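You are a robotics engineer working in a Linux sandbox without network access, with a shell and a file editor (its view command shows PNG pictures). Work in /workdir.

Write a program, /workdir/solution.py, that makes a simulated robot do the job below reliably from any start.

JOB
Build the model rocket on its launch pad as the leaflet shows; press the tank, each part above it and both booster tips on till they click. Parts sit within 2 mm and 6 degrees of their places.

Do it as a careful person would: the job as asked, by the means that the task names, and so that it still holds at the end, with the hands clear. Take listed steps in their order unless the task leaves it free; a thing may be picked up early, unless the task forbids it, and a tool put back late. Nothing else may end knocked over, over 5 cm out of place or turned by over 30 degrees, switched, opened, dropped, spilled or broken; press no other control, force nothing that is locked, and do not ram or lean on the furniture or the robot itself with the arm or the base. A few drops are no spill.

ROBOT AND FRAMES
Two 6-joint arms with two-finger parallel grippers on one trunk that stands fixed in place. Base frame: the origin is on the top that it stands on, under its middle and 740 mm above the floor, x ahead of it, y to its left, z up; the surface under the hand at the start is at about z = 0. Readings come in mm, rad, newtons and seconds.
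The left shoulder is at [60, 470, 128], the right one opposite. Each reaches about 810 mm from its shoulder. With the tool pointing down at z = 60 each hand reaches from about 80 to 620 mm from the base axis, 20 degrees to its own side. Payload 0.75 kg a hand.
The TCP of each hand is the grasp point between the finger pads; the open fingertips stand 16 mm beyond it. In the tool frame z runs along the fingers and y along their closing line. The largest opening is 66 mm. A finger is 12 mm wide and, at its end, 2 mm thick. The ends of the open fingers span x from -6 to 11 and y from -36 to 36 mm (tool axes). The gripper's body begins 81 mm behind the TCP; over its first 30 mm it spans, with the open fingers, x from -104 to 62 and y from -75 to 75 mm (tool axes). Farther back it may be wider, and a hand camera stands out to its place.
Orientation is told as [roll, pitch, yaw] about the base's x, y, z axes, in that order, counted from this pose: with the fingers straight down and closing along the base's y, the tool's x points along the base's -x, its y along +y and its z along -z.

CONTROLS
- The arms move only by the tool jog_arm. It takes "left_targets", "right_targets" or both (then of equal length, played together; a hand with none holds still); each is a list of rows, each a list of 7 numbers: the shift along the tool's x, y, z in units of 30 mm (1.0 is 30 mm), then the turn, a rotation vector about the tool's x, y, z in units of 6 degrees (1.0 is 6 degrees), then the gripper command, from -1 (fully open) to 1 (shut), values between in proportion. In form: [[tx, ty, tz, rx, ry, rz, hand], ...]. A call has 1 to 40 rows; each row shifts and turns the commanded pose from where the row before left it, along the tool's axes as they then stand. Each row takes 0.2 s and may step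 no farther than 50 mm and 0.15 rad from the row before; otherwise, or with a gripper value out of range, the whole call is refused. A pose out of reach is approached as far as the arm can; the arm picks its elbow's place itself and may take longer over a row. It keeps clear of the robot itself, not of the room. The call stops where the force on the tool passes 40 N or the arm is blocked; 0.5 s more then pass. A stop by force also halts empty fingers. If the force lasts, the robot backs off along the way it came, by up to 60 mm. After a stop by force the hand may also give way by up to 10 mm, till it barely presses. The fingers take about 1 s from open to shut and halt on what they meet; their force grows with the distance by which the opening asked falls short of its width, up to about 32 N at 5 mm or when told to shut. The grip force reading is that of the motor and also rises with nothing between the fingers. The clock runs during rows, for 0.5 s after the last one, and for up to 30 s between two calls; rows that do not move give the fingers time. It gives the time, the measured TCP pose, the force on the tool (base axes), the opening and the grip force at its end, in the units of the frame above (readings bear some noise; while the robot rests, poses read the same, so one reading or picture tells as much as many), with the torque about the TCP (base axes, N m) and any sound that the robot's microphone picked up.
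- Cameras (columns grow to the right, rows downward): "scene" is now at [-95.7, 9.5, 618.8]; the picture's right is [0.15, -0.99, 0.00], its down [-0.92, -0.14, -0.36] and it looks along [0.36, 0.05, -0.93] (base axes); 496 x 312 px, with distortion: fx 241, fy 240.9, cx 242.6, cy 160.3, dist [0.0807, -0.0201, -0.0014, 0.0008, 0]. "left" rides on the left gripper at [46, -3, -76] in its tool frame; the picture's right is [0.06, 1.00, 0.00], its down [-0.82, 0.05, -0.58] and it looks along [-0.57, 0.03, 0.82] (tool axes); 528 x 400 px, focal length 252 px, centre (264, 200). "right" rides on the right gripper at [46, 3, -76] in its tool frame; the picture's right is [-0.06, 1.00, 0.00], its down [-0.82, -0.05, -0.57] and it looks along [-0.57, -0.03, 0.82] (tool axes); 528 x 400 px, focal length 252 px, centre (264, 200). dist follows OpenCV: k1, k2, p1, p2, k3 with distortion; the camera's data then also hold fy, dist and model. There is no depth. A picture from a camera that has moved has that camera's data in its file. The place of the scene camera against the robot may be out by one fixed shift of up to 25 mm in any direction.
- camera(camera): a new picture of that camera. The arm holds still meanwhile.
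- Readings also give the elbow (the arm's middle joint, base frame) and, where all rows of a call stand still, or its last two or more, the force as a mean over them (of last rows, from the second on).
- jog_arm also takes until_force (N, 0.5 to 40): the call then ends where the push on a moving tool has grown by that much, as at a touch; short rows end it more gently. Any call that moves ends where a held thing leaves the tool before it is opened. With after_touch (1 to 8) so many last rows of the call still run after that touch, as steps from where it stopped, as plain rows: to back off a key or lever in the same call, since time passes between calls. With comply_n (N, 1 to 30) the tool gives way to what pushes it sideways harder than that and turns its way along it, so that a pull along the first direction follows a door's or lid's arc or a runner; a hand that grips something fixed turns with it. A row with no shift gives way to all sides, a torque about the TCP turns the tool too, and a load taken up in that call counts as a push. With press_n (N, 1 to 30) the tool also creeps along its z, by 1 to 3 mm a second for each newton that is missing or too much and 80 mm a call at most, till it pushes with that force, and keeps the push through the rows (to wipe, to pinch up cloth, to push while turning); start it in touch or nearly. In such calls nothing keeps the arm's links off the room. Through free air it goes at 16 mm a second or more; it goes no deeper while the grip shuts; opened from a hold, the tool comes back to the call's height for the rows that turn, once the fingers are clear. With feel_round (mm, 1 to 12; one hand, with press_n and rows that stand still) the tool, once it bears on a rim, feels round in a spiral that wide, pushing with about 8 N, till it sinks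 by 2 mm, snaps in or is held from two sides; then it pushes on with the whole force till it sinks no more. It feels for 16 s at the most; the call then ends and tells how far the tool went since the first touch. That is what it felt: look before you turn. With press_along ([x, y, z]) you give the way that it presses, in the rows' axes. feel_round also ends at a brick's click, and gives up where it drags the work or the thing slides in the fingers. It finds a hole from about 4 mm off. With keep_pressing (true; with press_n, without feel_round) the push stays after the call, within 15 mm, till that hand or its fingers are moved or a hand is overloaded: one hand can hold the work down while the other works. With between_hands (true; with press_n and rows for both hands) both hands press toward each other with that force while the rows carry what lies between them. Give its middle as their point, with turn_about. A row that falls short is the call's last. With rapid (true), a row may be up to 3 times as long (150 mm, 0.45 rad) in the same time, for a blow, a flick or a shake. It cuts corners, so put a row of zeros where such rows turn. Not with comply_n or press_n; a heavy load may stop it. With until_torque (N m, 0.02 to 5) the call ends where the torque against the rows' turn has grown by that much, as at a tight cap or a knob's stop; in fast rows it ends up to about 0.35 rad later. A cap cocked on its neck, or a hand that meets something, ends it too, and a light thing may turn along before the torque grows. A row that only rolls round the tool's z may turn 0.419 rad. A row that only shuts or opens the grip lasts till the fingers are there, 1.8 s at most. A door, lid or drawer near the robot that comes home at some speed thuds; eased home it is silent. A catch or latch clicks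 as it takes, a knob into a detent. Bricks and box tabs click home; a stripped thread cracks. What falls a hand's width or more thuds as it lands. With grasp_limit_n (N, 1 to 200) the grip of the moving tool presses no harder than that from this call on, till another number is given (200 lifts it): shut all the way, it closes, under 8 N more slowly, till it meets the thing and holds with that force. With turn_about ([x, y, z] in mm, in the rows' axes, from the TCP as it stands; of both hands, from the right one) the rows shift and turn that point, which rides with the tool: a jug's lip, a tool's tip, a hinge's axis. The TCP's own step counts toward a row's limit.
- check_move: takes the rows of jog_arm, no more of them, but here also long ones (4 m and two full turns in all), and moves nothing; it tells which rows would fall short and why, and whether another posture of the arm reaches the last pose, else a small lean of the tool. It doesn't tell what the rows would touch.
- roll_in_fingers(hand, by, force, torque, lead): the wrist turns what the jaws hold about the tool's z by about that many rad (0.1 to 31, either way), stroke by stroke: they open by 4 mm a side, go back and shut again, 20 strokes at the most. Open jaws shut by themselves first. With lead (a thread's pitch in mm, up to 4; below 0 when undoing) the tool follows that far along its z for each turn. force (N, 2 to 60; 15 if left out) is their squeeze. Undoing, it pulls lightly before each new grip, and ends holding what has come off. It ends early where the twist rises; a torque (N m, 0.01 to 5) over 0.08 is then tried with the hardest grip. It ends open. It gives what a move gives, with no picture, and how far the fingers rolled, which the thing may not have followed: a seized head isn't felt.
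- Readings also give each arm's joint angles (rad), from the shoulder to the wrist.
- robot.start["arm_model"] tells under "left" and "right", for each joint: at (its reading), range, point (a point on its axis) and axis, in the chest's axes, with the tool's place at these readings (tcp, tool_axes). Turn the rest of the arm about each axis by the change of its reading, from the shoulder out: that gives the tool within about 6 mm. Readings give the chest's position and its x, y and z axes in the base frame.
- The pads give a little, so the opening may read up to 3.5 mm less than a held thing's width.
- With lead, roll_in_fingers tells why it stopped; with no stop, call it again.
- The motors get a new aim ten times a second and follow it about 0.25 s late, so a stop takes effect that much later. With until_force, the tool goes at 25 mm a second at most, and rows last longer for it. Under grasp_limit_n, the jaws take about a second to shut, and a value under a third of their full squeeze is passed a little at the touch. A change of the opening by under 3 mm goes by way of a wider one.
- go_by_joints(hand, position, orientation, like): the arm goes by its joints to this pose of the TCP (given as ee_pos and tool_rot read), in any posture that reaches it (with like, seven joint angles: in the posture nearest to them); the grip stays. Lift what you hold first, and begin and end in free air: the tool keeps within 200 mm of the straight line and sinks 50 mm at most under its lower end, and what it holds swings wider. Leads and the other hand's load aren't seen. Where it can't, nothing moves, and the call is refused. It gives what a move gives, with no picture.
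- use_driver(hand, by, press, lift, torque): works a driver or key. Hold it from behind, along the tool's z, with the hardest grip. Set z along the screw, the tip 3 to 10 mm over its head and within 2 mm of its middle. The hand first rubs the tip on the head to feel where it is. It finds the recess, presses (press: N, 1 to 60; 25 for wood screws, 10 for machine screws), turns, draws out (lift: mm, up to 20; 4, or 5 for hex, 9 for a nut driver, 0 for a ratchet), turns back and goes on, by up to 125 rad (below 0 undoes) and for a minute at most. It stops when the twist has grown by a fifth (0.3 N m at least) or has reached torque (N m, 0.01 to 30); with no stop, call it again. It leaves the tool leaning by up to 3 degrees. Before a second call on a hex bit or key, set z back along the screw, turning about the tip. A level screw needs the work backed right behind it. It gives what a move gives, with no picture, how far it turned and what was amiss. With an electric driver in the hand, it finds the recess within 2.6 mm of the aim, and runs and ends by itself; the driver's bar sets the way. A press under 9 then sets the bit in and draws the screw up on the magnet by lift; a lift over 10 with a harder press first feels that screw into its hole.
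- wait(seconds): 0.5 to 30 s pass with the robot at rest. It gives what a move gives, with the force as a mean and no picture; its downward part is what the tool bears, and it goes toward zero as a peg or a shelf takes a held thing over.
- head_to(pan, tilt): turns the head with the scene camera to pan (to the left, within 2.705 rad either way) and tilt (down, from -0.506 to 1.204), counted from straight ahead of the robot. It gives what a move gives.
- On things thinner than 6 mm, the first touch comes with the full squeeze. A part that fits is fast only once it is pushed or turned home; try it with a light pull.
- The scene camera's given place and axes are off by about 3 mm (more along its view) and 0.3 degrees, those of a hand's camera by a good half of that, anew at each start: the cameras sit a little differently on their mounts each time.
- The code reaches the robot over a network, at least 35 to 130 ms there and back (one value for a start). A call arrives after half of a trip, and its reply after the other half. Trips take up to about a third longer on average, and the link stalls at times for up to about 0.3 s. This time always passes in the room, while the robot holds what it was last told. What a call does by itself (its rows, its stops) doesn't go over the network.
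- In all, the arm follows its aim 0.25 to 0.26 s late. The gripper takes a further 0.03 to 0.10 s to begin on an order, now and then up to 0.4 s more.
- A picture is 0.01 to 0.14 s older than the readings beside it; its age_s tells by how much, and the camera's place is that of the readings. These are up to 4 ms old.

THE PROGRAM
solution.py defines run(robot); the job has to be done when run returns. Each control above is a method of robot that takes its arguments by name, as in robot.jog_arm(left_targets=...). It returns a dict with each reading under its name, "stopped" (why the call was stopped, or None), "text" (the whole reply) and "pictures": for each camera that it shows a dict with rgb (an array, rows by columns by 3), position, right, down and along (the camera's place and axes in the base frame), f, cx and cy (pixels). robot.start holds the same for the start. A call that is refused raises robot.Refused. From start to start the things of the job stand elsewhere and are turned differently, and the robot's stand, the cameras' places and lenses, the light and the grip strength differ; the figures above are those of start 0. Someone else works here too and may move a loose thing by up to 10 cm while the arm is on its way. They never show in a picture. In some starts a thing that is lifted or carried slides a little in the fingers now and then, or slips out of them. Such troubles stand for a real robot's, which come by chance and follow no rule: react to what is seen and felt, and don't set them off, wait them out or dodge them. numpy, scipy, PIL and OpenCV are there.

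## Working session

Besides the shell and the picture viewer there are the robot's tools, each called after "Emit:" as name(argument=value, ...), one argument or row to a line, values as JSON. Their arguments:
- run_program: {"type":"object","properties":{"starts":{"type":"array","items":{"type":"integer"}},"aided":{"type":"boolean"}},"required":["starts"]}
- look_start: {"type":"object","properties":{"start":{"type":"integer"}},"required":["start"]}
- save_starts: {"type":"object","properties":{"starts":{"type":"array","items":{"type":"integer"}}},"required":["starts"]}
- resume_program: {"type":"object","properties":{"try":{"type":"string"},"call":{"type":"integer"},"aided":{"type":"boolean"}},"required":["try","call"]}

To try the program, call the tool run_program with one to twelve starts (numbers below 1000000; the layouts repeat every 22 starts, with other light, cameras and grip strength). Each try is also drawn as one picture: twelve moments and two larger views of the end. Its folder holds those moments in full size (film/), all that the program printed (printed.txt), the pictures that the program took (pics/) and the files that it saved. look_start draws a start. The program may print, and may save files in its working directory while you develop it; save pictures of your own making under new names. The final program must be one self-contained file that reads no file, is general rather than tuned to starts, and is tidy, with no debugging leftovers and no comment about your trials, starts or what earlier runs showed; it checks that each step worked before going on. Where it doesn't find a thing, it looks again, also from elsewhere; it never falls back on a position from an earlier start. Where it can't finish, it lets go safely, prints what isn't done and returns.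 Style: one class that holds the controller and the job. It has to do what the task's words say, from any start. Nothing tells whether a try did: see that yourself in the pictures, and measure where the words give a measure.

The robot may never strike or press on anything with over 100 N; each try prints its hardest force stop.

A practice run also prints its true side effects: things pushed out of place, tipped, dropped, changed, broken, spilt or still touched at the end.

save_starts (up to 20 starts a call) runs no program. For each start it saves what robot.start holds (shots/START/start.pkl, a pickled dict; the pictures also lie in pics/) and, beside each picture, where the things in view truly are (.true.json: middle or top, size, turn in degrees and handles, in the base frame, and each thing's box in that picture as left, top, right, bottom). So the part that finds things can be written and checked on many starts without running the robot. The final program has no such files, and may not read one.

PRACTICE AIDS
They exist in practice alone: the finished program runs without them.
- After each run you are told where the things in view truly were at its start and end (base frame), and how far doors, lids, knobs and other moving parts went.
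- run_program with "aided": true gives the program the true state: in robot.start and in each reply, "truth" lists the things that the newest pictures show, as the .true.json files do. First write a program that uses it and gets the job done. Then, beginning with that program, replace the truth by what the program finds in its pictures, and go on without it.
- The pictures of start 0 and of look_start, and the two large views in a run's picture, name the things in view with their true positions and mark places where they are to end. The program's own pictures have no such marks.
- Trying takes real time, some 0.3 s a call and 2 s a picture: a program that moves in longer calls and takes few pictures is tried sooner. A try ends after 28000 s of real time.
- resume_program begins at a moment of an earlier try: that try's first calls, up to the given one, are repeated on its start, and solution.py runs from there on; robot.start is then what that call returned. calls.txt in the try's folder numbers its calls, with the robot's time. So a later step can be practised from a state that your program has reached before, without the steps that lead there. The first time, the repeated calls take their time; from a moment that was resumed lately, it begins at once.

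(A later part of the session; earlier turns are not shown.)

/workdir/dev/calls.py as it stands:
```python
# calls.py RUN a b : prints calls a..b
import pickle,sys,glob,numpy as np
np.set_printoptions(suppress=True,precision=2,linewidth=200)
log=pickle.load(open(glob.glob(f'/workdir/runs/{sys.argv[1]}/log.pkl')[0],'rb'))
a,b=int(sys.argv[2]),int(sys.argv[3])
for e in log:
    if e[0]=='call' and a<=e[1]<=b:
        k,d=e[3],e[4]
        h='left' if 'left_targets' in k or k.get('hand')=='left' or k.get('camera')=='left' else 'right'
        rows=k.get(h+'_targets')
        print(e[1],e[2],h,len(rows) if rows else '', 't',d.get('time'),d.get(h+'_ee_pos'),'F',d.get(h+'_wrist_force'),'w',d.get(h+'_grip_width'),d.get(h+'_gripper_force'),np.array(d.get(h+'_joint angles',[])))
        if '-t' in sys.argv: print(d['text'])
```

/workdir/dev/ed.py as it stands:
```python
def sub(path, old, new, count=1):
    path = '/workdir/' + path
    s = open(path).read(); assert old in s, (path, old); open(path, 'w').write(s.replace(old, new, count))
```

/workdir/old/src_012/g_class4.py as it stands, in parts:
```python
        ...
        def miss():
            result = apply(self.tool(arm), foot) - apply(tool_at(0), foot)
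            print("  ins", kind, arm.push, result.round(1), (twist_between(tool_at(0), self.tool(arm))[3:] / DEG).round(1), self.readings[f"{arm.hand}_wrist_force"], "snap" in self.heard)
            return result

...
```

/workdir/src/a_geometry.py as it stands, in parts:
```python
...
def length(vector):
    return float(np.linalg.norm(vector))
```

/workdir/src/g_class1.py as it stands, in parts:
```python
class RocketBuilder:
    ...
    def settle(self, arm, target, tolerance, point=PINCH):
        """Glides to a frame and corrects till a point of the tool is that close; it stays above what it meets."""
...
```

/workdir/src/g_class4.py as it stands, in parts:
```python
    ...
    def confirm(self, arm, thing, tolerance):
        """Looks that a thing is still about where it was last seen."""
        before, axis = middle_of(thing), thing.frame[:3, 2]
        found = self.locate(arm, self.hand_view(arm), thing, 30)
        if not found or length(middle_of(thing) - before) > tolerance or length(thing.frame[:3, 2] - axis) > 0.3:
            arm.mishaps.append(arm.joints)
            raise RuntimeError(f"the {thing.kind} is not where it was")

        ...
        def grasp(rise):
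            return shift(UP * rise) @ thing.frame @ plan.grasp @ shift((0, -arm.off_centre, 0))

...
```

```bash
cd /workdir; awk '/==== step 12/,0' runs/036_start43/trace.txt | cut -c1-140 | head -42; python dev/t_table.py 036 | head -16; cd dev; python calls.py 036_start43 $(awk '/==== step 12/{print substr($1,2)+8, substr($1,2)+16}' ../runs/036_start43/trace.txt)
```

```text
[512 t588] ==== step 12 nose cpu 28
[515 t592] plan nose right cost 1.5 at [  30. -337.    0.] lean -20  0.5s
[518 t597]   locate r nose True [  28.9 -332.2   23.7] tilt 0 az -0 yaw -1 moved 4.7 inn [-1.1  4.8 -2.4  0.1 -0.2 -0.7] 0.89/59/1.00 best 0
[522 t601]   locate r nose True [  29.1 -332.8   23.7] tilt 0 az -0 yaw -1 moved 0.7 inn [ 0.1 -0.2 -1.1  0.   0.1 -0. ] 0.86/36/1.00 best 0
[523 t602]   settle 2.5 1 [0.2 0.1 1.4] bias [ 0.  2.  2.  0. -4.  4.]
[524 t604] ! jog_arm stopped in row 5 (right hand): the force on the tool passed its limit at 49 N (the readings are from after the stop); t
[525 t605] Setback: the right arm stopped short.
[529 t612] plan nose right cost 1.7 at [  29. -333.   -0.] lean -20  0.4s
[532 t616]   locate r nose True [  28.5 -332.8   23.7] tilt 0 az -0 yaw -0 moved 0.6 inn [-0.2 -0.6 -2.   0.2 -0.1  0.1] 0.90/57/1.00 best 0
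[536 t620]   locate r nose True [  28.6 -332.8   23.7] tilt 0 az -0 yaw -0 moved 0.1 inn [ 0.1  0.1  0.1 -0.   0.   0. ] 0.90/38/1.00 best 0
[537 t621]   settle 2.5 1 [1.1 1.1 0.8] bias [ 3.  0.  2.  1. -2. -1.]
[538 t622] ! jog_arm stopped in row 5 (right hand): the force on the tool passed its limit at 56 N (the readings are from after the stop); t
[539 t623] Setback: the right arm stopped short.
[543 t629] plan nose right cost 2.6 at [  29. -333.   -0.] lean 20  0.4s
[546 t633]   locate r nose True [  28.2 -333.    23.7] tilt 0 az -0 yaw -0 moved 0.4 inn [-0.4 -1.7 -1.3 -0.3 -0.1  0.3] 0.89/55/1.00 best 0
[550 t638]   locate r nose True [  27.7 -333.    23.6] tilt 0 az -0 yaw 2 moved 0.5 inn [-1.5  2.5  1.7  0.6 -0.1  2. ] 0.74/51/1.00 best 0.
[551 t639]   settle 2.5 1 [0.5 0.3 1.2] bias [ 3.  5. -0. -0. -1. -1.]
[552 t641] ! jog_arm stopped in row 5 (right hand): the force on the tool passed its limit at 48 N (the readings are from after the stop); t
[553 t642] Setback: the right arm stopped short.
[557 t648] plan nose right cost 3.6 at [  28. -333.   -0.] lean -30  0.7s
[560 t654]   locate r nose True [  27.7 -333.2   23.6] tilt 0 az -0 yaw 2 moved 0.2 inn [ 0.2 -0.6 -1.4  0.1 -0.1  0. ] 0.89/55/1.00 best 0.
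[564 t658]   locate r nose True [  27.6 -333.    23.6] tilt 0 az -0 yaw 3 moved 0.2 inn [-0.   0.5  1.  -0.1  0.   0.7] 0.87/35/1.00 best 0.
[565 t659]   settle 2.5 1 [ 0.6 -0.1  1.3] bias [ 0.  1.  1.  1. -5. -0.]
[566 t661] ! jog_arm stopped in row 5 (right hand): the force on the tool passed its limit at 53 N (the readings are from after the stop); t
[567 t662] Setback: the right arm stopped short.
[571 t669] plan nose right cost 3.9 at [  28. -333.   -0.] lean 30  0.5s
[575 t679]   locate r nose True [  27.7 -333.    23.6] tilt 0 az -0 yaw 3 moved 0.1 inn [-0.1 -1.  -1.2 -0.2  0.  -0.1] 0.90/55/1.00 best 0.
[579 t684]   locate r nose True [  28.1 -332.9   23.7] tilt 0 az -0 yaw -0 moved 0.4 inn [ 0.6  2.1  2.2  1.2  0.1 -3. ] 0.80/48/1.00 best 0
[580 t685]   settle 2.5 1 [ 0.5 -0.   1.1] bias [ 1.  3.  0.  1. -2.  2.]
[581 t687] ! jog_arm stopped in row 5 (right hand): the force on the tool passed its limit at 40 N (the readings are from after the stop); t
[582 t688] Setback: the right arm stopped short.
[587 t699] plan nose right cost 4.6 at [  28. -333.   -0.] lean -20  0.6s
[590 t704]   locate r nose True [  28.2 -332.9   23.7] tilt 0 az -0 yaw -1 moved 0.0 inn [ 0.  -0.1 -1.7  0.2 -0.1 -0.3] 0.90/55/1.00 best 0
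[594 t708]   locate r nose True [  28.1 -332.9   23.7] tilt 0 az -0 yaw 0 moved 0.1 inn [-0.2 -0.6  0.1  0.1 -0.   0.3] 0.90/41/1.00 best 0.
[595 t709]   settle 2.5 1 [-0.4  0.   0.8] bias [-1.  1.  1. -0. -2. -1.]
[596 t710] ! jog_arm stopped in row 5 (right hand): the force on the tool passed its limit at 61 N (the readings are from after the stop); t
[597 t711] Setback: the right arm stopped short.
[601 t717] plan nose right cost 5.8 at [  28. -333.   -0.] lean 20  0.6s
[604 t722]   locate r nose True [  28.  -332.8   23.7] tilt 0 az -0 yaw 0 moved 0.1 inn [-0.  -0.9 -1.1 -0.2 -0.1  0.2] 0.90/58/1.00 best 0.
[608 t726]   locate r nose True [  27.8 -332.9   23.7] tilt 0 az -0 yaw 4 moved 0.2 inn [-0.3  1.5  1.7  0.9 -0.3  3.1] 0.79/55/1.00 best 0.
[609 t727]   settle 2.5 1 [-0.3 -0.1  0.1] bias [-1.  0.  0. -0. -0. -2.]
[610 t729] ! jog_arm stopped in row 5 (right hand): the force on the tool passed its limit at 49 N (the readings are from after the stop); t
177
29.0 036_start141 566 nose [239.9, -388.7, 17.0] [-0.2 29.  -2.8 -0.7 -0.1] 19.0
23.0 /036_start43 703 nose [24.3, -329.0, 16.5] [29.1 -3.1 23.  -4.7 -0.9] 19.7
22.6 /036_start43 444 adapter [11.7, -131.8, 15.3] [ 3.5 22.6 -1.6 -1.4  0.1] 19.6
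21.8 036_start141 465 adapter [242.5, -172.8, 15.9] [ 3.6  2.9 21.8 -3.3 -0.1] 18.2
21.4 036_start145 447 adapter [294.7, -265.8, 18.3] [-1.8 21.4 -5.9  0.3  0.4] 17.5
21.4 036_start145 541 nose [83.7, -199.9, 19.8] [-5.6 21.4 -5.6  0.5  0.4] 18.0
18.2 /036_start43 399 tip [318.2, 147.1, 14.6] [ 3.7  3.8 18.2  1.1  0.8] 19.5
16.8 036_start147 354 tip [340.1, 174.7, 15.3] [ 4.   2.9 16.8  1.1  2.9] 19.1
15.7 36_start9003 184 fin [331.3, 269.3, 13.8] [16.4  3.2 15.7  0.4 -0.2] 15.5
15.4 036_start145 358 tip [319.2, 217.4, 18.4] [-1.5 15.4 -2.7 -5.1  1. ] 16.6
15.2 /036_start42 403 tip [282.0, -20.8, 17.6] [12.2  0.  15.2  0.7  1.1] 17.4
14.2 036_start147 444 adapter [328.7, 65.3, 13.4] [ 3.   2.9 14.2  1.9  1.1] 18.7
14.2 /036_start43 354 tip [343.4, 43.8, 18.7] [ 3.6  4.2 14.2  2.   1.6] 20.3
13.0 036_start143 137 fin [331.9, 272.6, 12.8] [14.9 -5.7 13.  -6.6  0.2] 15.8
13.0 036_start147 529 nose [99.0, -54.3, 10.9] [ 3.6  3.9 13.   2.3 -0.1] 19.0
521 jog_arm right 7 t 601.0 [22.5, -326.6, 70.5] F [1.2, 0.4, 4.4] w 58.1 0.1 [ 1.8  -0.29  0.    2.48  0.02  1.3  -0.05]
522 camera right  t None None F None w None None []
523 jog_arm right 3 t 602.4 [22.7, -326.6, 54.6] F [-0.1, 1.1, 2.8] w 58.1 0.0 [ 1.8  -0.24  0.    2.51  0.02  1.23 -0.05]
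524 jog_arm right 5 t 604.1 [23.5, -327.3, 14.7] F [0.6, -1.1, 1.3] w 57.7 0.1 [ 1.8  -0.11  0.    2.56  0.02  1.05 -0.04]
525 go_by_joints right  t 604.9 [23.4, -327.3, 14.8] F [1.0, -1.0, 0.4] w 57.8 0.1 [ 1.8  -0.11  0.    2.56  0.02  1.05 -0.04]
527 jog_arm right 24 t 610.3 [292.8, -464.9, 232.7] F [-6.0, 1.5, -4.2] w 58.0 0.0 [-0.   -0.42  0.    1.97  0.03  1.59 -0.03]
528 jog_arm right 2 t 611.5 [293.5, -465.8, 232.7] F [-2.6, 1.3, -2.7] w 65.8 0.0 [-0.01 -0.42  0.    1.97  0.03  1.59 -0.03]
```

```bash
cd /workdir; awk '/==== step 7/,0' runs/036_start9003/trace.txt | cut -c1-150 | head -44; ls runs/036_start9003/pics | tail -12 | tr '\n' ' '
```

```text
[631 t823] ==== step 7 booster cpu 73
[634 t831] plan booster left cost 2.1 at [323. 128.   0.] lean -10  0.3s
[637 t835]   locate l booster True [319.3 125.5  45.9] tilt 0 az 0 yaw -2 moved 4.8 inn [-4.4 -3.3 -3.1 -0.3  0.6 -2.1] 0.80/148/0.91 best 0.80 0.1s
[641 t839]   locate l booster True [319.  126.3  46.7] tilt 0 az 0 yaw -8 moved 1.2 inn [-0.9  1.   0.3 -0.   0.3 -3.2] 0.77/97/1.00 best 0.77 0.1s
[642 t840]   settle 2.5 1 [ 0.6 -0.8  0.7] bias [-0. -0.  4.  0. -2.  4.]
[643 t841]   settle 1.5 1 [-0.4  0.4 -0.4] bias [ 0.  2. -0.  0.  2.  1.]
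[644 t841]   locate l booster True [318.8 126.7  46.8] tilt 0 az 0 yaw -8 moved 0.5 inn [-0.9 -0.1  0.3 -0.   0.4  1.6] 0.84/119/0.95 best 0.84 0.1s
[650 t850]  DROP booster [340. 270. 115.]
[654 t855] Setback: dropped on purpose.
[658 t860]  seek booster lost [305. 244.  48.] -> [251. 214.  48.] yaw 0
[658 t860] plan booster left cost 2.4 at [251. 214.   0.] lean -10  0.3s
[661 t864]   locate l booster True [293.2 230.7  14.4] tilt 79 az -140 yaw -50 moved 91.4 inn [ 0.   0.  -3.9 -4.9  6.1 -0. ] 38 41 42 49 38 44 40 46 
[661 t864] Setback: the booster stands otherwise than was planned for.
[664 t870] plan booster left cost 31.1 at [329. 261.   6.] lean -35 regrip 1.6s
[667 t875]   locate l booster False [293.2 230.7  14.4] tilt 79 az -140 yaw -50 moved 0.0 inn None 50 34 49 46 48 40 48 42 49 35  1.0s
[670 t878]   locate l booster True [285.3 225.4  13.7] tilt 91 az -134 yaw -44 moved 14.0 inn [ 0.   0.   6.2  3.8 -3.3 -0. ] 60 44 59 45 59 40 50 60 
[672 t882] plan booster left cost 73.2 at [319. 260.  15.] lean -90 regrip 1.8s
[675 t888]   locate l booster False [285.3 225.4  13.7] tilt 91 az -134 yaw -44 moved 0.0 inn None 35 37 37 41 40 42 47 40 53 45 51  1.0s
[678 t891]   locate l booster True [277.5 235.    9.8] tilt 80 az -158 yaw -68 moved 15.7 inn [  0.    0.  -10.1  -3.5   6.9  -0. ] 37 45 45 44 41 48 
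[682 t898]   locate l booster False [277.5 235.    9.8] tilt 80 az -158 yaw -68 moved 0.0 inn None 29 31 37 36 30 37  0.6s
[682 t898] Setback: the booster is not where it was.
[686 t904] plan booster left cost 18.6 at [321. 252.   1.] lean -35 regrip 1.1s
[689 t908]   locate l booster False [277.5 235.    9.8] tilt 80 az -158 yaw -68 moved 0.0 inn None 43 36 48 48 46 35 48 52 48 40  1.0s
[692 t911]   locate l booster True [288.3 224.4  11.7] tilt 94 az -134 yaw -44 moved 15.2 inn [ 0.   0.   6.   6.5 -4.6 -0. ] 44 48 39 61 46 58 48 61 
[694 t915] plan booster left cost 89.7 at [321. 259.  15.] lean -50 regrip 1.7s
[697 t920]   locate l booster False [288.3 224.4  11.7] tilt 94 az -134 yaw -44 moved 0.0 inn None 37 39 39 46 53 41 40 52 44 41 54  1.0s
[700 t924]   locate l booster True [282.1 238.   10.6] tilt 82 az -162 yaw -72 moved 13.8 inn [ 0.   0.  -6.6 -1.3  5.1  0. ] 42 51 53 55 50 46 45 44 
[704 t931]   locate l booster False [282.1 238.   10.6] tilt 82 az -162 yaw -72 moved 0.0 inn None 0.55/13/1.00 0.25/25/0.02 0.29/34/0.14 0.33/29/0.97
[704 t931] Setback: the booster is not where it was.
[708 t937] plan booster left cost 25.7 at [327. 253.   4.] lean -35 regrip 1.5s
[711 t942]   locate l booster False [282.1 238.   10.6] tilt 82 az -162 yaw -72 moved 0.0 inn None 36 32 35 48 45 47 39 49 39 45 48  1.0s
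[714 t945]   locate l booster True [293.6 232.6  14.7] tilt 84 az -140 yaw -50 moved 12.3 inn [ 0.   0.   0.5 -2.9  2.4 -0. ] 40 40 37 59 52 60 49 56 
[716 t948] plan booster left cost 37.0 at [330. 263.   9.] lean -55 regrip 1.6s
[719 t954]   locate l booster False [293.6 232.6  14.7] tilt 84 az -140 yaw -50 moved 0.0 inn None 37 37 38 41 37 37 39 42 52 40 33  1.0s
[722 t957]   locate l booster False [293.6 232.6  14.7] tilt 84 az -140 yaw -50 moved 0.0 inn None 46 46 44 50 45 48 41 40 55 48 47  1.0s
[725 t961]   locate l booster True [272.7 234.5  12.4] tilt 86 az -167 yaw -77 moved 21.1 inn [ 0.   0.  -0.9  0.6  1.2  0. ] 39 50 40 58 45 44 58 48 
[729 t970]   locate l booster False [272.7 234.5  12.4] tilt 86 az -167 yaw -77 moved 0.0 inn None 38 34 42 44 43 49  0.6s
[729 t970] Setback: the booster is not where it was.
[733 t975] plan booster left cost 25.8 at [319. 245.   9.] lean -35 regrip 1.4s
[736 t980]   locate l booster False [272.7 234.5  12.4] tilt 86 az -167 yaw -77 moved 0.0 inn None 42 41 47 48 50 44 40 49 49 42  1.0s
[739 t983]   locate l booster True [289.5 223.1   9.9] tilt 92 az -134 yaw -44 moved 13.1 inn [ 0.   0.   1.8  5.9 -3.2  0. ] 44 45 57 58 47 58 57 43 
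[741 t987] plan booster left cost 89.7 at [323. 258.  11.] lean -35 regrip 1.7s
[744 t992]   locate l booster False [289.5 223.1   9.9] tilt 92 az -134 yaw -44 moved 0.0 inn None 34 40 36 46 45 43 41 46 40 43 33  1.0s
[747 t996]   locate l booster False [289.5 223.1   9.9] tilt 92 az -134 yaw -44 moved 0.0 inn None 44 45 38 54 47 43 46 42 50 40 51  1.0s
979_left.json 979_left.png 984_left.json 984_left.png 987_left.json 987_left.png 991_left.json 991_left.png 994_scene.json 994_scene.png 997_left.json 997_left.png 
```

```bash
cd /workdir; ls; ls dev src old; cat dev/build.sh; cat src/g_class4.py
```

```text
dev
old
pics
runs
shots
solution.py
src
start0
dev:
aims.py
band.py
band2.py
band3.py
base0.py
build.sh
calib.py
calls.py
colstats.py
ed.py
errmodel.py
extra.py
extra_cycles.py
extra_deaf.py
extra_drop.py
extra_fins.py
extra_rim.py
extra_weak.py
fake.py
gather.py
guard.py
guard_fit.py
guard_fit2.py
guard_fit3.py
harness.py
kin0.py
layouts.py
mk_grips.py
mk_tips.py
padfits.pkl
parts0.py
probe_guard.py
scan.py
sheet.py
show.py
sum.sh
t_cover.py
t_cover2.py
t_fall.py
t_fin.py
t_fit.py
t_grip.py
t_grip_show.py
t_guard.py
t_held.py
t_leanstat.py
t_loc.py
t_one.py
t_plan.py
t_release.py
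t_replay.py
t_rim.py
t_scene.py
t_scenes.py
t_servo.py
t_sight.py
t_slides.py
t_snaps.py
t_spot.py
t_swing.py
t_table.py
t_tip.py
util.py
vis0.py

old:
solution_final_a.py
src_012
src_014
src_015
src_017
src_019
src_020
src_021
src_023
src_026
src_030
src_031

src:
a_geometry.py
b_shapes.py
c_vision.py
d_colour.py
e_kinematics.py
f_tables.py
g_class1.py
g_class2.py
g_class3.py
g_class4.py
#!/bin/bash
# usage: build.sh final | dev [run call]
cd /workdir
cat src/*.py > solution.py
if [ "$1" != final ]; then
  if [ -n "$2" ]; then echo "RESUME = ('$2', $3)" >> solution.py; else echo "RESUME = None" >> solution.py; fi
  cat dev/harness.py >> solution.py
  [ -f dev/extra.py ] && cat dev/extra.py >> solution.py
fi
python -c "import ast;ast.parse(open('solution.py').read())" && wc -l solution.py
    # ------------------------------------------------------------------- picking and letting go

    def confirm(self, arm, thing, tolerance):
        """Looks that a thing is still about where it was last seen."""
        before, axis = middle_of(thing), thing.frame[:3, 2]
        found = self.locate(arm, self.hand_view(arm), thing, 30)
        if not found or length(middle_of(thing) - before) > tolerance or length(thing.frame[:3, 2] - axis) > 0.3:
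            arm.mishaps.append(arm.joints)
            raise RuntimeError(f"the {thing.kind} is not where it was")

    def pick(self, rough):
        """Finds the part of a plan and grips it; gives the plan as it then stands."""
        arm, thing = rough.arm, rough.thing
        self.find(arm, thing, heading(thing.frame @ rough.grasp))
        plan = self.plan_for(thing, rough.seat, [arm])
        if plan.cost > rough.cost + 4:
            raise RuntimeError(f"the {thing.kind} stands otherwise than was planned for")

        def grasp(rise):
            return shift(UP * rise) @ thing.frame @ plan.grasp @ shift((0, -arm.off_centre, 0))

        rise = top_of(thing) - apply(thing.frame, thing.part.hold)[2] + 20
        opening = self.table_station(thing.part, thing.frame).opening
        self.set_opening(arm, opening)
        self.travel(arm, grasp(rise))
        self.confirm(arm, thing, 16)
        self.settle(arm, grasp(rise - 6), 2.5)
        self.settle(arm, grasp(0), 1.5)
        self.confirm(arm, thing, 8)
        if length(self.miss(arm, grasp(0))) > 2:
            self.settle(arm, grasp(0), 1.2)
        self.set_opening(arm, 0)
        thing.holder, thing.seat = None, plan.seat
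        if not -5 < self.width(arm) - thing.part.width < 2 or self.width(arm) < 2:
            self.set_opening(arm, opening)
            arm.mishaps.append(arm.joints)
            raise RuntimeError(f"the fingers did not get the {thing.kind}")
        grip = inverse(self.tool(arm)) @ thing.frame
        arm.grip = arm.first_grip = shift((0, arm.off_centre - apply(grip, thing.part.hold)[1], 0)) @ grip
        arm.held, thing.tumbled = thing, is_fallen(thing.frame)
        return plan

    def clings(self, arm, thing, tool):
        """Raises the opened hand a little from this frame, and looks whether the part comes along."""
        self.settle(arm, shift(UP * 11) @ tool, 1.5)
        view = self.hand_view(arm)
        self.aim_view(arm, view, thing)
        del view.blockers[1:]
        left, risen = (best_fit(view, thing.shape, shift(UP * rise) @ thing.frame, variances(4, 4, 1, 0.02, 0.02, 0.03))
                       for rise in (0, 11))
        return risen.score > max(left.score, 0.5) and risen.frame[2, 3] > thing.frame[2, 3] + 6

    def release(self, arm, fast=False):
        """Opens the fingers and draws the hand up.

        A part that is to be fast is pressed and let go once more if it clings to a finger or pops off.
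        """
        thing, tool, arm.held = arm.held, self.tool(arm), None
        self.place_roughly(thing, thing.frame, 3, 0.05)
        self.set_opening(arm, thing.part.width + LEEWAY)
        for _ in range(3 if fast else 0):
            if not (self.clings(arm, thing, tool) or self.popped_off()):
                break
            self.settle(arm, tool, 1.5)
            self.set_opening(arm, 0)
            for force in (10, 18, 0):
                self.press(arm, force)
            self.set_opening(arm, thing.part.width + LEEWAY)
        self.lift(arm, top_of(thing) + 25 - apply(self.tool(arm), thing.part.pinch)[2])
        self.set_opening(arm, FULL_OPENING)

    def set_down(self, arm):
        """Puts the held part on the table, standing if the grip allows."""
        self.check_grip(arm, self.hand_view(arm))
        thing, target = arm.held, self.free_spot(arm)
        self.travel(arm, shift(UP * 30) @ target)
        self.settle(arm, shift(UP * 1.5) @ target, 2)
        self.press(arm, 8)
        self.press(arm, 0)
        self.release(arm)
        if not is_fallen(thing.frame):
            self.place_roughly(thing, upright(*thing.frame[:2, 3], 0, yaw_between(np.eye(4), thing.frame)), 4, 0.05)

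    def give_up_grip(self, arm, reason):
        """Ends an attempt that needs a new grip on the part."""
        if self.holds_something(arm):
            self.set_down(arm)
        raise RuntimeError(reason)

    # ------------------------------------------------------------------------------- mounting

    def base_of(self, thing, seat):
        bases = [each for each in self.mounted if each.kind == thing.part.base]
        return min(bases, key=lambda each: length(each.seat[:3, 3] - seat[:3, 3]), default=None)

    def tool_over(self, arm, seat, height):
        """The tool frame that holds the part that high above its seat, allowing for the base's play."""
        base = self.base_of(arm.held, seat)
        play = base.frame @ inverse(base.seat) if base else np.eye(4)
        return self.rocket.frame @ shift(UP * height) @ play @ seat @ inverse(arm.grip)

    def height_over(self, arm, seat):
        return self.miss(arm, self.tool_over(arm, seat, 0), arm.grip[:3, 3])[2]

    def look_down(self, arm, seat, radius=0):
        """Measures the held part and the rocket in one picture; tells whether the rocket shows."""
        view, base = self.hand_view(arm), self.base_of(arm.held, seat)
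        if not (self.holds_something(arm) and self.check_grip(arm, view)):
            self.give_up_grip(arm, f"the {arm.held.kind} is not in the fingers as it was")
        found = self.locate(arm, view, self.rocket, radius)
        if found and base:
            self.refit(arm, view, base)
        return found

    def approach(self, plan):
        """Carries the held part to above its seat; gives the seat, turned as suits the arm."""
        arm, thing = plan.arm, plan.thing
        above = max(thing.part.entry + 22, self.rocket.shape.height + 12 - plan.seat[2, 3])
        for rise, choice in ((0, 0), (0, 0), (70, -1), (70, 0), (0, 0)):
            cost, frame = self.best_turn(arm, self.seat_station(thing.part, plan.seat), inverse(arm.grip))
            if plan.regrip or cost > plan.cost + REGRIP_COST:
                self.give_up_grip(arm, f"the {thing.kind} needs another grip to reach its seat")
            seat = inverse(self.rocket.frame) @ frame
            expected = self.tool_over(arm, seat, above)
            offsets = (0,) if thing.kind == "fin" else (65, -65)
            sides = [shift(UP * rise) @ expected @ shift((-8, y, 0)) for y in offsets]
            sides.sort(key=lambda tool: self.reach_cost(arm, tool, 0)
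                       + max(15 - self.clearance(arm, joints_for(arm, tool)[0], thing.part.width), 0))
            self.travel(arm, sides[choice])
            if self.look_down(arm, seat, 130):
                change = twist_between(expected, self.tool_over(arm, seat, above))
                if length(change[:3]) < 12 and length(change[3:]) < 0.15:
                    self.glide(arm, self.tool_over(arm, seat, above))
                    return seat
        arm.mishaps.append(joints_for(arm, self.tool_over(arm, seat, 0))[0])
        self.rocket.lost = True
        raise RuntimeError("the launch pad is not to be seen")

    def hover(self, arm, seat, height):
        """Brings the held part that high above its seat; a booster's tip keeps clear of the tank's rim."""
        berth = self.rocket.frame[:3, :2] @ seat[:2, 3] / RING * (3 if arm.held.kind == "tip" else 0)
        self.settle(arm, shift(berth) @ self.tool_over(arm, seat, height), 1.5, arm.grip[:3, 3])

    def enter(self, arm, seat, aside):
        """Lowers the held part in small, corrected steps to just inside the mouth of its seat."""
        foot, height = arm.grip[:3, 3], arm.held.part.entry + 3.5

        def aim(level):
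            return shift(aside) @ self.tool_over(arm, seat, level)

        if arm.held.kind == "tip":
            self.hover(arm, seat, height)
        self.settle(arm, aim(height), 0.8, foot)
        self.loosen(self.rocket, (1, 1, 0, 0, 0, 0.02))
        while height > arm.held.part.entry - 3:
            height -= 2 if length(self.miss(arm, aim(0), foot)[:2]) < 0.9 else 1
            self.glide(arm, aim(height))
            self.trim(arm, aim(self.height_over(arm, seat)))

    def clicked(self):
        return self.heard.rfind("snap") > self.heard.rfind("pop")

    def popped_off(self):
        return "pop" in self.heard and not self.clicked()

    def click_home(self, arm, seat, wary):
        """Presses ever harder till the part clicks, if wary only while it gives way; tells whether it did."""
        for force in (6, 10, 14, 18, 23, 28, 33):
            last = self.clicked()
            if not self.press(arm, force) or last:
                break
            depth = arm.held.part.entry - self.height_over(arm, seat)
            if wary and force > 6 and depth < force / 9 and not self.clicked():
                break
        self.press(arm, 0)
        return self.clicked()

    def press_on(self, arm, seat):
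        """Presses the held part on; tells whether it went down its peg.

        One that is down and upright without a click is gripped anew and pressed again, but never
        drawn off, as that would take its base along.
        """
        part = arm.held.part
        if self.click_home(arm, seat, wary=True):
            return True
        straight = self.check_grip(arm, self.hand_view(arm)) and arm.held.frame[2, 2] > np.cos(10 * DEG)
        if not straight or self.height_over(arm, seat) > part.entry - 4:
            return False
        for _ in range(2):
            height = max(self.height_over(arm, seat), -2)
            self.set_opening(arm, part.width + LEEWAY)
            arm.grip = arm.first_grip = shift((PINCH - apply(arm.grip, part.hold)) * (1, 0, 1)) @ arm.grip
            self.settle(arm, self.tool_over(arm, seat, height), 1.2)
            self.set_opening(arm, 0)
            if self.click_home(arm, seat, wary=False):
                break
            self.check_grip(arm, self.hand_view(arm))
        return True

    def slide_home(self, arm, seat):
        """Slides a loose-fitting part down its seat; tells whether it got to the bottom."""
        entry = arm.held.part.entry
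        for force in (6, 10):
            if self.height_over(arm, seat) > entry - 2.5:
                self.press(arm, force)
        arm.goal, arm.push = arm.joints, 0
        for needed, level in ((entry - 1.5, entry - 10), (entry - 6, 2)):
            height = self.height_over(arm, seat)
            if height > needed:
                return False
            self.glide(arm, shift(UP * (level - height)) @ self.tool(arm), step=8)
        self.press(arm, 8)
        self.press(arm, 0)
        return self.height_over(arm, seat) < 3 + entry / 5

    def insert(self, arm, seat):
        """Puts the held part on its seat, trying a little to each side where it doesn't go in."""
        part = arm.held.part
        for aside in ASIDES:
            self.hover(arm, seat, part.entry + 8)
            before = self.rocket.frame
            if not self.look_down(arm, seat) or length(twist_between(before, self.rocket.frame)[:3]) > 6:
                arm.mishaps.append(arm.joints)
                raise RuntimeError("the launch pad is not where it was")
            self.heard = ""
            self.enter(arm, seat, aside)
            if self.press_on(arm, seat) if part.clicks else self.slide_home(arm, seat):
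                return
            self.lift(arm, part.entry + 8 - self.height_over(arm, seat))
        arm.mishaps.append(arm.joints)
        self.give_up_grip(arm, f"the {arm.held.kind} does not go on")

    def inspect(self, arm, thing, seat):
        """Looks that a part which gave no click has stayed on its seat."""
        self.place_on(thing, self.rocket, seat)
        self.loosen(thing, (0, 0, 2, 0.02, 0.02, 0))
        view = self.hand_view(arm)
        self.locate(arm, view, self.rocket)
        if not self.locate(arm, view, thing):
            self.find(arm, thing, heading(self.tool(arm)))
        miss = twist_between(self.rocket.frame @ seat, thing.frame)
        if length(miss[:2]) > 3.5 or miss[2] > (5 if thing.part.clicks else 3) or length(miss[3:5]) > 6 * DEG:
            raise RuntimeError(f"the {thing.kind} does not sit right")
        if thing.part.clicks:
            print(f"No click was heard from the {thing.kind}, but it was pressed hard and sits on its seat.")

    def place(self, plan):
        arm, thing = plan.arm, plan.thing
        seat = self.approach(plan)
        self.insert(arm, seat)
        clicked = thing.part.clicks and self.clicked()
        if clicked:
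            thing.frame = self.tool_over(arm, seat, 0) @ arm.grip
        try:
            self.release(arm, fast=thing.part.clicks)
        finally:
            clicked = clicked and self.clicked()
            if clicked:
                self.record(plan)
        if not clicked:
            self.inspect(arm, thing, seat)
            self.record(plan)

    def record(self, plan):
        """Makes a part one with the rocket."""
        self.things = [each for each in self.things if each is not plan.thing]
        self.mounted.append(Record(kind=plan.thing.kind, seat=plan.seat, frame=plan.seat))
        members = [(SHAPES[each.kind], each.frame) for each in self.mounted]
        self.rocket.shape = joined([(SHAPES["pad"], np.eye(4))] + members)

    # --------------------------------------------------------------------------------- the job

    def fetch(self, kind):
        """Plans for the next part of a kind and picks it up; a doubtful place is looked at first."""
        plan = self.plan(kind)
        if plan.cost > 2 * REGRIP_COST:
            place = middle_of(plan.thing)
            arm = min(self.arms, key=lambda arm: length(place - arm.shoulder))
            self.find(arm, plan.thing, np.arctan2(*(place - arm.shoulder)[1::-1]))
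            self.park(arm)
            plan = self.plan(kind)
        while plan.cost < np.inf and not plan.arm.calibrated:
            self.calibrate(plan.arm)
            plan = self.plan(kind)
        if plan.cost == np.inf:
            raise RuntimeError(f"the {kind} is out of reach")
        return self.pick(plan)

    def mount(self, kind):
        """Puts the next part of a kind on the rocket, starting over after each setback."""
        done, plan = len(self.mounted), None
        for _ in range(ATTEMPTS):
            try:
                self.survey()
                if not any(arm.held for arm in self.arms):
                    plan = self.fetch(kind)
                    self.lift(plan.arm, 25)
                self.place(plan)
            except self.setbacks as setback:
                print(f"Setback: {setback}.")
            if len(self.mounted) > done:
                return True
        return False

    def withdraw(self, arm):
        """Puts down what the hand still holds and parks it."""
        for _ in range(3):
            try:
                if self.holds_something(arm):
                    self.set_down(arm)
                return self.park(arm)
            except self.setbacks as setback:
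                print(f"Setback: {setback}.")

    def build(self):
        """Mounts the parts in the leaflet's order, as far as that goes, and clears the hands away."""
        for arm in self.arms:
            self.get_in_step(arm)
        self.call("head_to", pan=0.0, tilt=1.2)
        missing = [kind for kind, part in PARTS.items() for _ in part.seats]
        while missing and self.mount(missing[0]):
            del missing[0]
        for arm in self.arms:
            self.withdraw(arm)
        print(f"Not done: {', '.join(missing)}." if missing else "The rocket is built.")


def run(robot):
    cv2.setNumThreads(1)
    RocketBuilder(robot).build()
```

```bash
cd /workdir; cat src/g_class1.py; wc -l src/*.py
```

```text
class RocketBuilder:
    """Drives the two arms, keeps track of the things on the table, and builds the rocket."""

    def __init__(self, robot):
        self.robot = robot
        self.setbacks = (RuntimeError, ValueError, cv2.error, robot.Refused)
        self.readings = dict(robot.start)
        self.heard = ""
        self.arms = [self.new_arm(hand, 18 * index) for index, hand in enumerate(("left", "right"))]
        offsets = np.array([0.9, 1.0, 1.0, 2.0, 2.0, 1.5]) * DEG
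        flex = np.array([0.01, 1.5, 2.0, 8.0, 8.0, 0.01]) * DEG
        mount = np.array([1.5, 1.5, 1.5, 0.4 * DEG, 0.4 * DEG, 0.4 * DEG])
        self.covariance = variances(*offsets, *flex, *mount, *offsets, *flex, *mount, 14, 14, 14)
        self.scene, self.scene_shift = None, np.zeros(3)
        self.things, self.mounted = [], []
        added = {kind: self.add_thing(kind) for kind in SCENE_ORDER}
        for place in RACK_PLACES:
            self.add_thing("fin", added["rack"], place)
        self.rocket = added["pad"]

    def new_arm(self, hand, slot):
        model, chest = self.readings["arm_model"][hand], np.array(self.readings["chest position"])
        _, shoulder, elbow, _, wrist, _ = np.array(model["point"])[JOINTS] + chest
        tool = read_frame(self.readings, hand)
        arm = Record(hand=hand, slots=slice(slot, slot + 18), shoulder=shoulder,
                     lengths=[length(elbow - shoulder), length(wrist - elbow), length(model["tcp"] + chest - wrist)],
                     limits=(np.array(model["range"])[JOINTS] + (0.05, -0.05)).T, errors=np.zeros(18),
                     camera=inverse(tool) @ camera_frame(self.readings["pictures"][hand]), off_centre=0.0,
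                     direction=np.zeros(6), bias=np.zeros(6), push=0, command=tool, opening=FULL_OPENING,
                     held=None, grip=None, first_grip=None, parked=False, calibrated=False, mishaps=[])
        arm.joints = arm.goal = backward(arm, tool)[0]
        return arm

    # ------------------------------------------------------------------------ moving the arms

    def call(self, control, **arguments):
        """Runs a control of the robot and takes in its readings."""
        reply = getattr(self.robot, control)(**arguments)
        self.readings.update(reply)
        self.heard += reply["text"].partition("heard:")[2]
        for arm in self.arms:
            joints = backward(arm, read_frame(self.readings, arm.hand))[0]
            drift = np.r_[np.zeros(12), np.full(3, 0.5), np.full(3, 0.002)] ** 2 * length(joints - arm.joints)
            self.covariance[arm.slots, arm.slots] += np.diag(drift)
            arm.joints = joints
            if self.holds_something(arm):
                arm.held.frame = self.tool(arm) @ arm.grip
        return reply

    def tool(self, arm):
        return true_tool(arm, arm.joints)[0]

    def width(self, arm):
        return self.readings[f"{arm.hand}_grip_width"]

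    def holds_something(self, arm):
        return arm.held is not None and self.width(arm) > 0.4 * arm.held.part.width

    def send(self, arm, frames):
        """Commands these tool frames in turn; tells whether the arm got through them all."""
        steps = [arm.command]
        for frame in frames:
            start, twist = steps[-1], twist_between(steps[-1], frame)
            pieces = int(max(length(twist[:3]) / 48, length(twist[3:]) / 0.145)) + 1
            steps += [nudge(start, twist * (piece + 1) / pieces) for piece in range(pieces)]
        rows, arm.command = jog_rows(steps, arm.opening), steps[-1]
        for first in range(0, len(rows), 40):
            reply = self.call("jog_arm", **{f"{arm.hand}_targets": rows[first:first + 40]})
            if reply["stopped"] or "out of reach" in reply["text"]:
                self.get_in_step(arm)
                return False
        return True

    def get_in_step(self, arm):
        """Gives the robot an absolute aim; its aim is unknown at the start and wherever it fell short."""
        arm.bias, arm.direction, arm.push, arm.goal = np.zeros(6), np.zeros(6), 0, arm.joints
        arm.command = forward(arm, motor_aim(arm, arm.joints, arm.direction))[0]
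        try:
            self.call("go_by_joints", hand=arm.hand, position=arm.command[:3, 3].tolist(),
                      orientation=Rotation.from_matrix(arm.command[:3, :3] @ TOOL_DOWN).as_euler("xyz").tolist(),
                      like=list(self.readings[f"{arm.hand}_joint angles"]))
        except self.robot.Refused:
            arm.command = read_frame(self.readings, arm.hand)

    def follow(self, arm, legs, step=35):
        """Moves along legs (lists of joint readings), easing into and out of each."""
        frames = []
        for leg in legs:
            leg = np.vstack([arm.goal, np.clip(leg, *arm.limits)])
            tools = [forward(arm, joints)[0] for joints in leg]
            twists = [twist_between(a, b) for a, b in zip(tools, tools[1:])]
            effort = np.cumsum([0] + [max(length(t[:3]) / step, length(t[3:]) / 0.125, 1e-6) for t in twists])
            speeds = np.ones(int(effort[-1]) + 2)
            speeds[0], speeds[-2:] = 0.6, (0.7, 0.3)
            for progress in np.cumsum(speeds) / speeds.sum() * effort[-1]:
                joints = np.array([np.interp(progress, effort, column) for column in leg.T])
                arm.direction = np.clip(arm.direction + (joints - arm.goal) / 0.0015, -1, 1)
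                arm.goal = joints
                frames.append(forward(arm, motor_aim(arm, joints, arm.direction))[0])
        arm.parked = False
        if not self.send(arm, frames):
            arm.mishaps.append(legs[-1][-1])
            raise RuntimeError(f"the {arm.hand} arm stopped short")
        arm.goal = arm.joints

    def trim(self, arm, target):
        """Learns how far the joints fell short of a frame, so that the next move makes up for it."""
        short = joints_for(arm, target)[0] - arm.joints
        arm.bias = np.clip(arm.bias + 0.6 * np.abs(arm.direction) * short, -LARGEST_BIAS, LARGEST_BIAS)
        arm.direction[short * arm.direction < -0.003] = 0

    def line(self, arm, start, end):
        """Joint readings along a straight move of the tool."""
        twist = twist_between(start, end)
        count = int(max(length(twist[:3]) / 20, length(twist[3:]) / 0.15)) + 1
        return [joints_for(arm, nudge(start, twist * (index + 1) / count))[0] for index in range(count)]

    def glide(self, arm, target, step=20):
        self.follow(arm, [self.line(arm, self.tool(arm), target)], step)

    def lift(self, arm, height):
        self.glide(arm, shift(UP * height) @ self.tool(arm))
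        self.get_in_step(arm)

    def miss(self, arm, target, point=PINCH):
        return apply(self.tool(arm), point) - apply(target, point)

    def settle(self, arm, target, tolerance, point=PINCH):
        """Glides to a frame and corrects till a point of the tool is that close; it stays above what it meets."""
        for _ in range(5):
            self.glide(arm, target, step=15)
            miss = self.miss(arm, target, point)
            if self.readings[f"{arm.hand}_wrist_force"][2] > TOUCH_FORCE:
                target = shift(UP * (max(miss[2], 0) + 1)) @ target
                continue
            self.trim(arm, target)
            if length(miss[:2]) < tolerance and abs(miss[2]) < tolerance + 1:
                break

    def press(self, arm, force):
        """Presses the held part straight down; no force leaves it at rest where it has got to."""
        if not (force and arm.push):
            arm.goal = arm.joints
        arm.push, arm.direction = force, np.zeros(6)
        aim = forward(arm, motor_aim(arm, arm.goal, arm.direction))[0]
        return self.send(arm, [nudge(arm.command, twist_between(arm.command, aim) / 2), aim])

    def set_opening(self, arm, opening):
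        arm.opening = min(opening, FULL_OPENING)
        if not any(self.send(arm, [arm.command] * 2) for _ in range(3)):
            raise RuntimeError(f"the {arm.hand} fingers were stopped")

    # ------------------------------------------------------------------------- keeping clear

    def clearance(self, arm, joints, opening, load=np.zeros((0, 3))):
        """The least distance from the arm and its load (points in the tool frame) to the room.

        Nearness to the robot itself counts half, as the arm stops short of that by itself.
        """
        tool, places, _ = forward(arm, joints + arm.errors[:6])
        hand = placed(tool, np.vstack([hand_balls(opening), np.pad(load, ((0, 0), (0, 1)))]))
        forearm = np.c_[np.linspace(places[2], places[4], 10), np.full(10, FOREARM_RADIUS)]
        own = min(robot_distance(hand, [each.shoulder for each in self.arms]), robot_distance(forearm, []))
        return min(table_distance(hand), np.interp(own, (-90, 10, 22), (-43, 7, 22)),
                   *(shape_distance(thing.shape, thing.frame, np.vstack([hand, forearm]))
                     for thing in self.things if thing is not arm.held))

    def within_limits(self, arm, joints):
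        return (joints > arm.limits[0]).all() and (joints < arm.limits[1]).all() and joints[4] > SAFE_WRIST_BEND

    def passable(self, arm, legs):
        """Asks the robot whether the arm gets along these legs without meeting the robot itself."""
        path = np.clip(np.vstack(legs), *arm.limits)[::-1]
        frames = [forward(arm, motor_aim(arm, joints, 0))[0] for joints in path[::len(path) // 40 + 1]]
        rows = jog_rows([arm.command] + frames[::-1], arm.opening)
        return "fall short" not in self.robot.check_move(**{f"{arm.hand}_targets": rows})["text"]

    def route(self, arm, target):
        """The way up, across and down to a frame, as low as keeps the arm and its load clear."""
        load = apply(arm.grip, arm.held.shape.corners[::2]) if arm.held else PINCH[None]
        start, routes = self.tool(arm), []
        high = max(start[2, 3], target[2, 3])
        if length(start[:2, 3] - target[:2, 3]) > 100:
            high = max(high, CARRYING_HEIGHT - (load @ start[2, :3]).min())
        for level in (high, high + 40, high + 90, max(high, 150) + 140):
            ends = [shift(UP * (level - frame[2, 3])) @ frame for frame in (start, target)]
            first, last = (np.clip(joints_for(arm, frame)[0], *arm.limits) for frame in ends)
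            drawn_in = np.r_[(first[0] + last[0]) / 2, -0.35, 1.75, 0, 1.7, (first[5] + last[5]) / 2]
            for corners in ([first, last], [first, drawn_in, last])[:2 if level > high else 1]:
                across = np.vstack([np.linspace(a, b, int(np.abs(b - a).dot((20, 15, 15, 3, 8, 3))) + 2)[1:]
                                    for a, b in zip(corners, corners[1:])])
                rise, fall = self.line(arm, start, ends[0]), self.line(arm, ends[1], target)
                gaps = [self.clearance(arm, joints, arm.opening, load) for joints in (rise[-1], *across)]
                detour = level - high + 60 * (len(corners) - 2)
                legs = [rise, across, fall][int(level < start[2, 3] + 1):2 + int(level > target[2, 3] + 1)]
                free = self.passable(arm, legs)
                routes.append(Record(legs=legs, free=free, merit=min(*gaps, 22) - detour / 40 - 18 * (not free)))
            if max(route.merit for route in routes) >= 22 - (level + 40 - high) / 40:
                break
        return max(routes, key=lambda route: route.merit)

    def travel(self, arm, target):
        self.follow(arm, self.route(arm, target).legs)

    def back_off(self, arm):
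        """Takes a step to the side with most room, for a hand that is too near to the robot to rise."""
        tool = self.tool(arm)
        legs = [self.line(arm, tool, shift(apply(turned, (25, 0, 5))) @ tool) for turned in turned_frames(8)]
        merits = [self.clearance(arm, leg[-1], arm.opening) + 40 * self.passable(arm, [leg]) for leg in legs]
        self.follow(arm, [legs[np.argmax(merits)]])

    def park(self, arm):
        """Takes the hand out of the way and out of the scene camera's view of the table."""
        if not arm.parked:
            place = pose(TOOL_DOWN, (arm.shoulder[0] + 230, arm.shoulder[1], 240))
            route = self.route(arm, place)
            if not route.free and not self.passable(arm, route.legs[:1]):
                self.back_off(arm)
                route = self.route(arm, place)
            self.follow(arm, route.legs)
            arm.parked = True
        if arm.held and not self.holds_something(arm):
            thing, arm.held = arm.held, None
            thing.frame, thing.lost, thing.tumbled = upright(*thing.frame[:2, 3]), True, True
        if not arm.held and arm.opening < FULL_OPENING:
            self.set_opening(arm, FULL_OPENING)

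   81 src/a_geometry.py
  249 src/b_shapes.py
  191 src/c_vision.py
  119 src/d_colour.py
   92 src/e_kinematics.py
  188 src/f_tables.py
  227 src/g_class1.py
  258 src/g_class2.py
  103 src/g_class3.py
  331 src/g_class4.py
 1839 total
```

```bash
cd /workdir; mv dev/extra.py dev/extra_low.py; cat > /tmp/e.py <<'E'
from dev.ed import sub
sub('src/g_class4.py', '''        self.settle(arm, grasp(0), 1.5)
        self.confirm(arm, thing, 8)
        if length(self.miss(arm, grasp(0))) > 2:
            self.settle(arm, grasp(0), 1.2)
''', '''        self.settle(arm, grasp(4), 1.5)
        self.confirm(arm, thing, 8)
        self.settle(arm, grasp(0), 1.5)
''')
E
cat dev/ed.py; PYTHONPATH=. python /tmp/e.py; diff -r old/src_031 src; bash dev/build.sh dev; cd dev; timeout 500 python fake.py 3 | tail -15
```

```text
def sub(path, old, new, count=1):
    path = '/workdir/' + path
    s = open(path).read(); assert old in s, (path, old); open(path, 'w').write(s.replace(old, new, count))
diff -r old/src_031/e_kinematics.py src/e_kinematics.py
9a10
> TOUCH_FORCE = 10                         # N upward; the joints' friction alone reads less
diff -r old/src_031/g_class1.py src/g_class1.py
129c129
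<         """Glides to a frame and corrects till a point of the tool is that close sideways."""
---
>         """Glides to a frame and corrects till a point of the tool is that close; it stays above what it meets."""
132d131
<             self.trim(arm, target)
133a133,136
>             if self.readings[f"{arm.hand}_wrist_force"][2] > TOUCH_FORCE:
>                 target = shift(UP * (max(miss[2], 0) + 1)) @ target
>                 continue
>             self.trim(arm, target)
diff -r old/src_031/g_class4.py src/g_class4.py
28c28
<         self.settle(arm, grasp(0), 1.5)
---
>         self.settle(arm, grasp(4), 1.5)
30,31c30
<         if length(self.miss(arm, grasp(0))) > 2:
<             self.settle(arm, grasp(0), 1.2)
---
>         self.settle(arm, grasp(0), 1.5)
1957 solution.py
The rocket is built.
```

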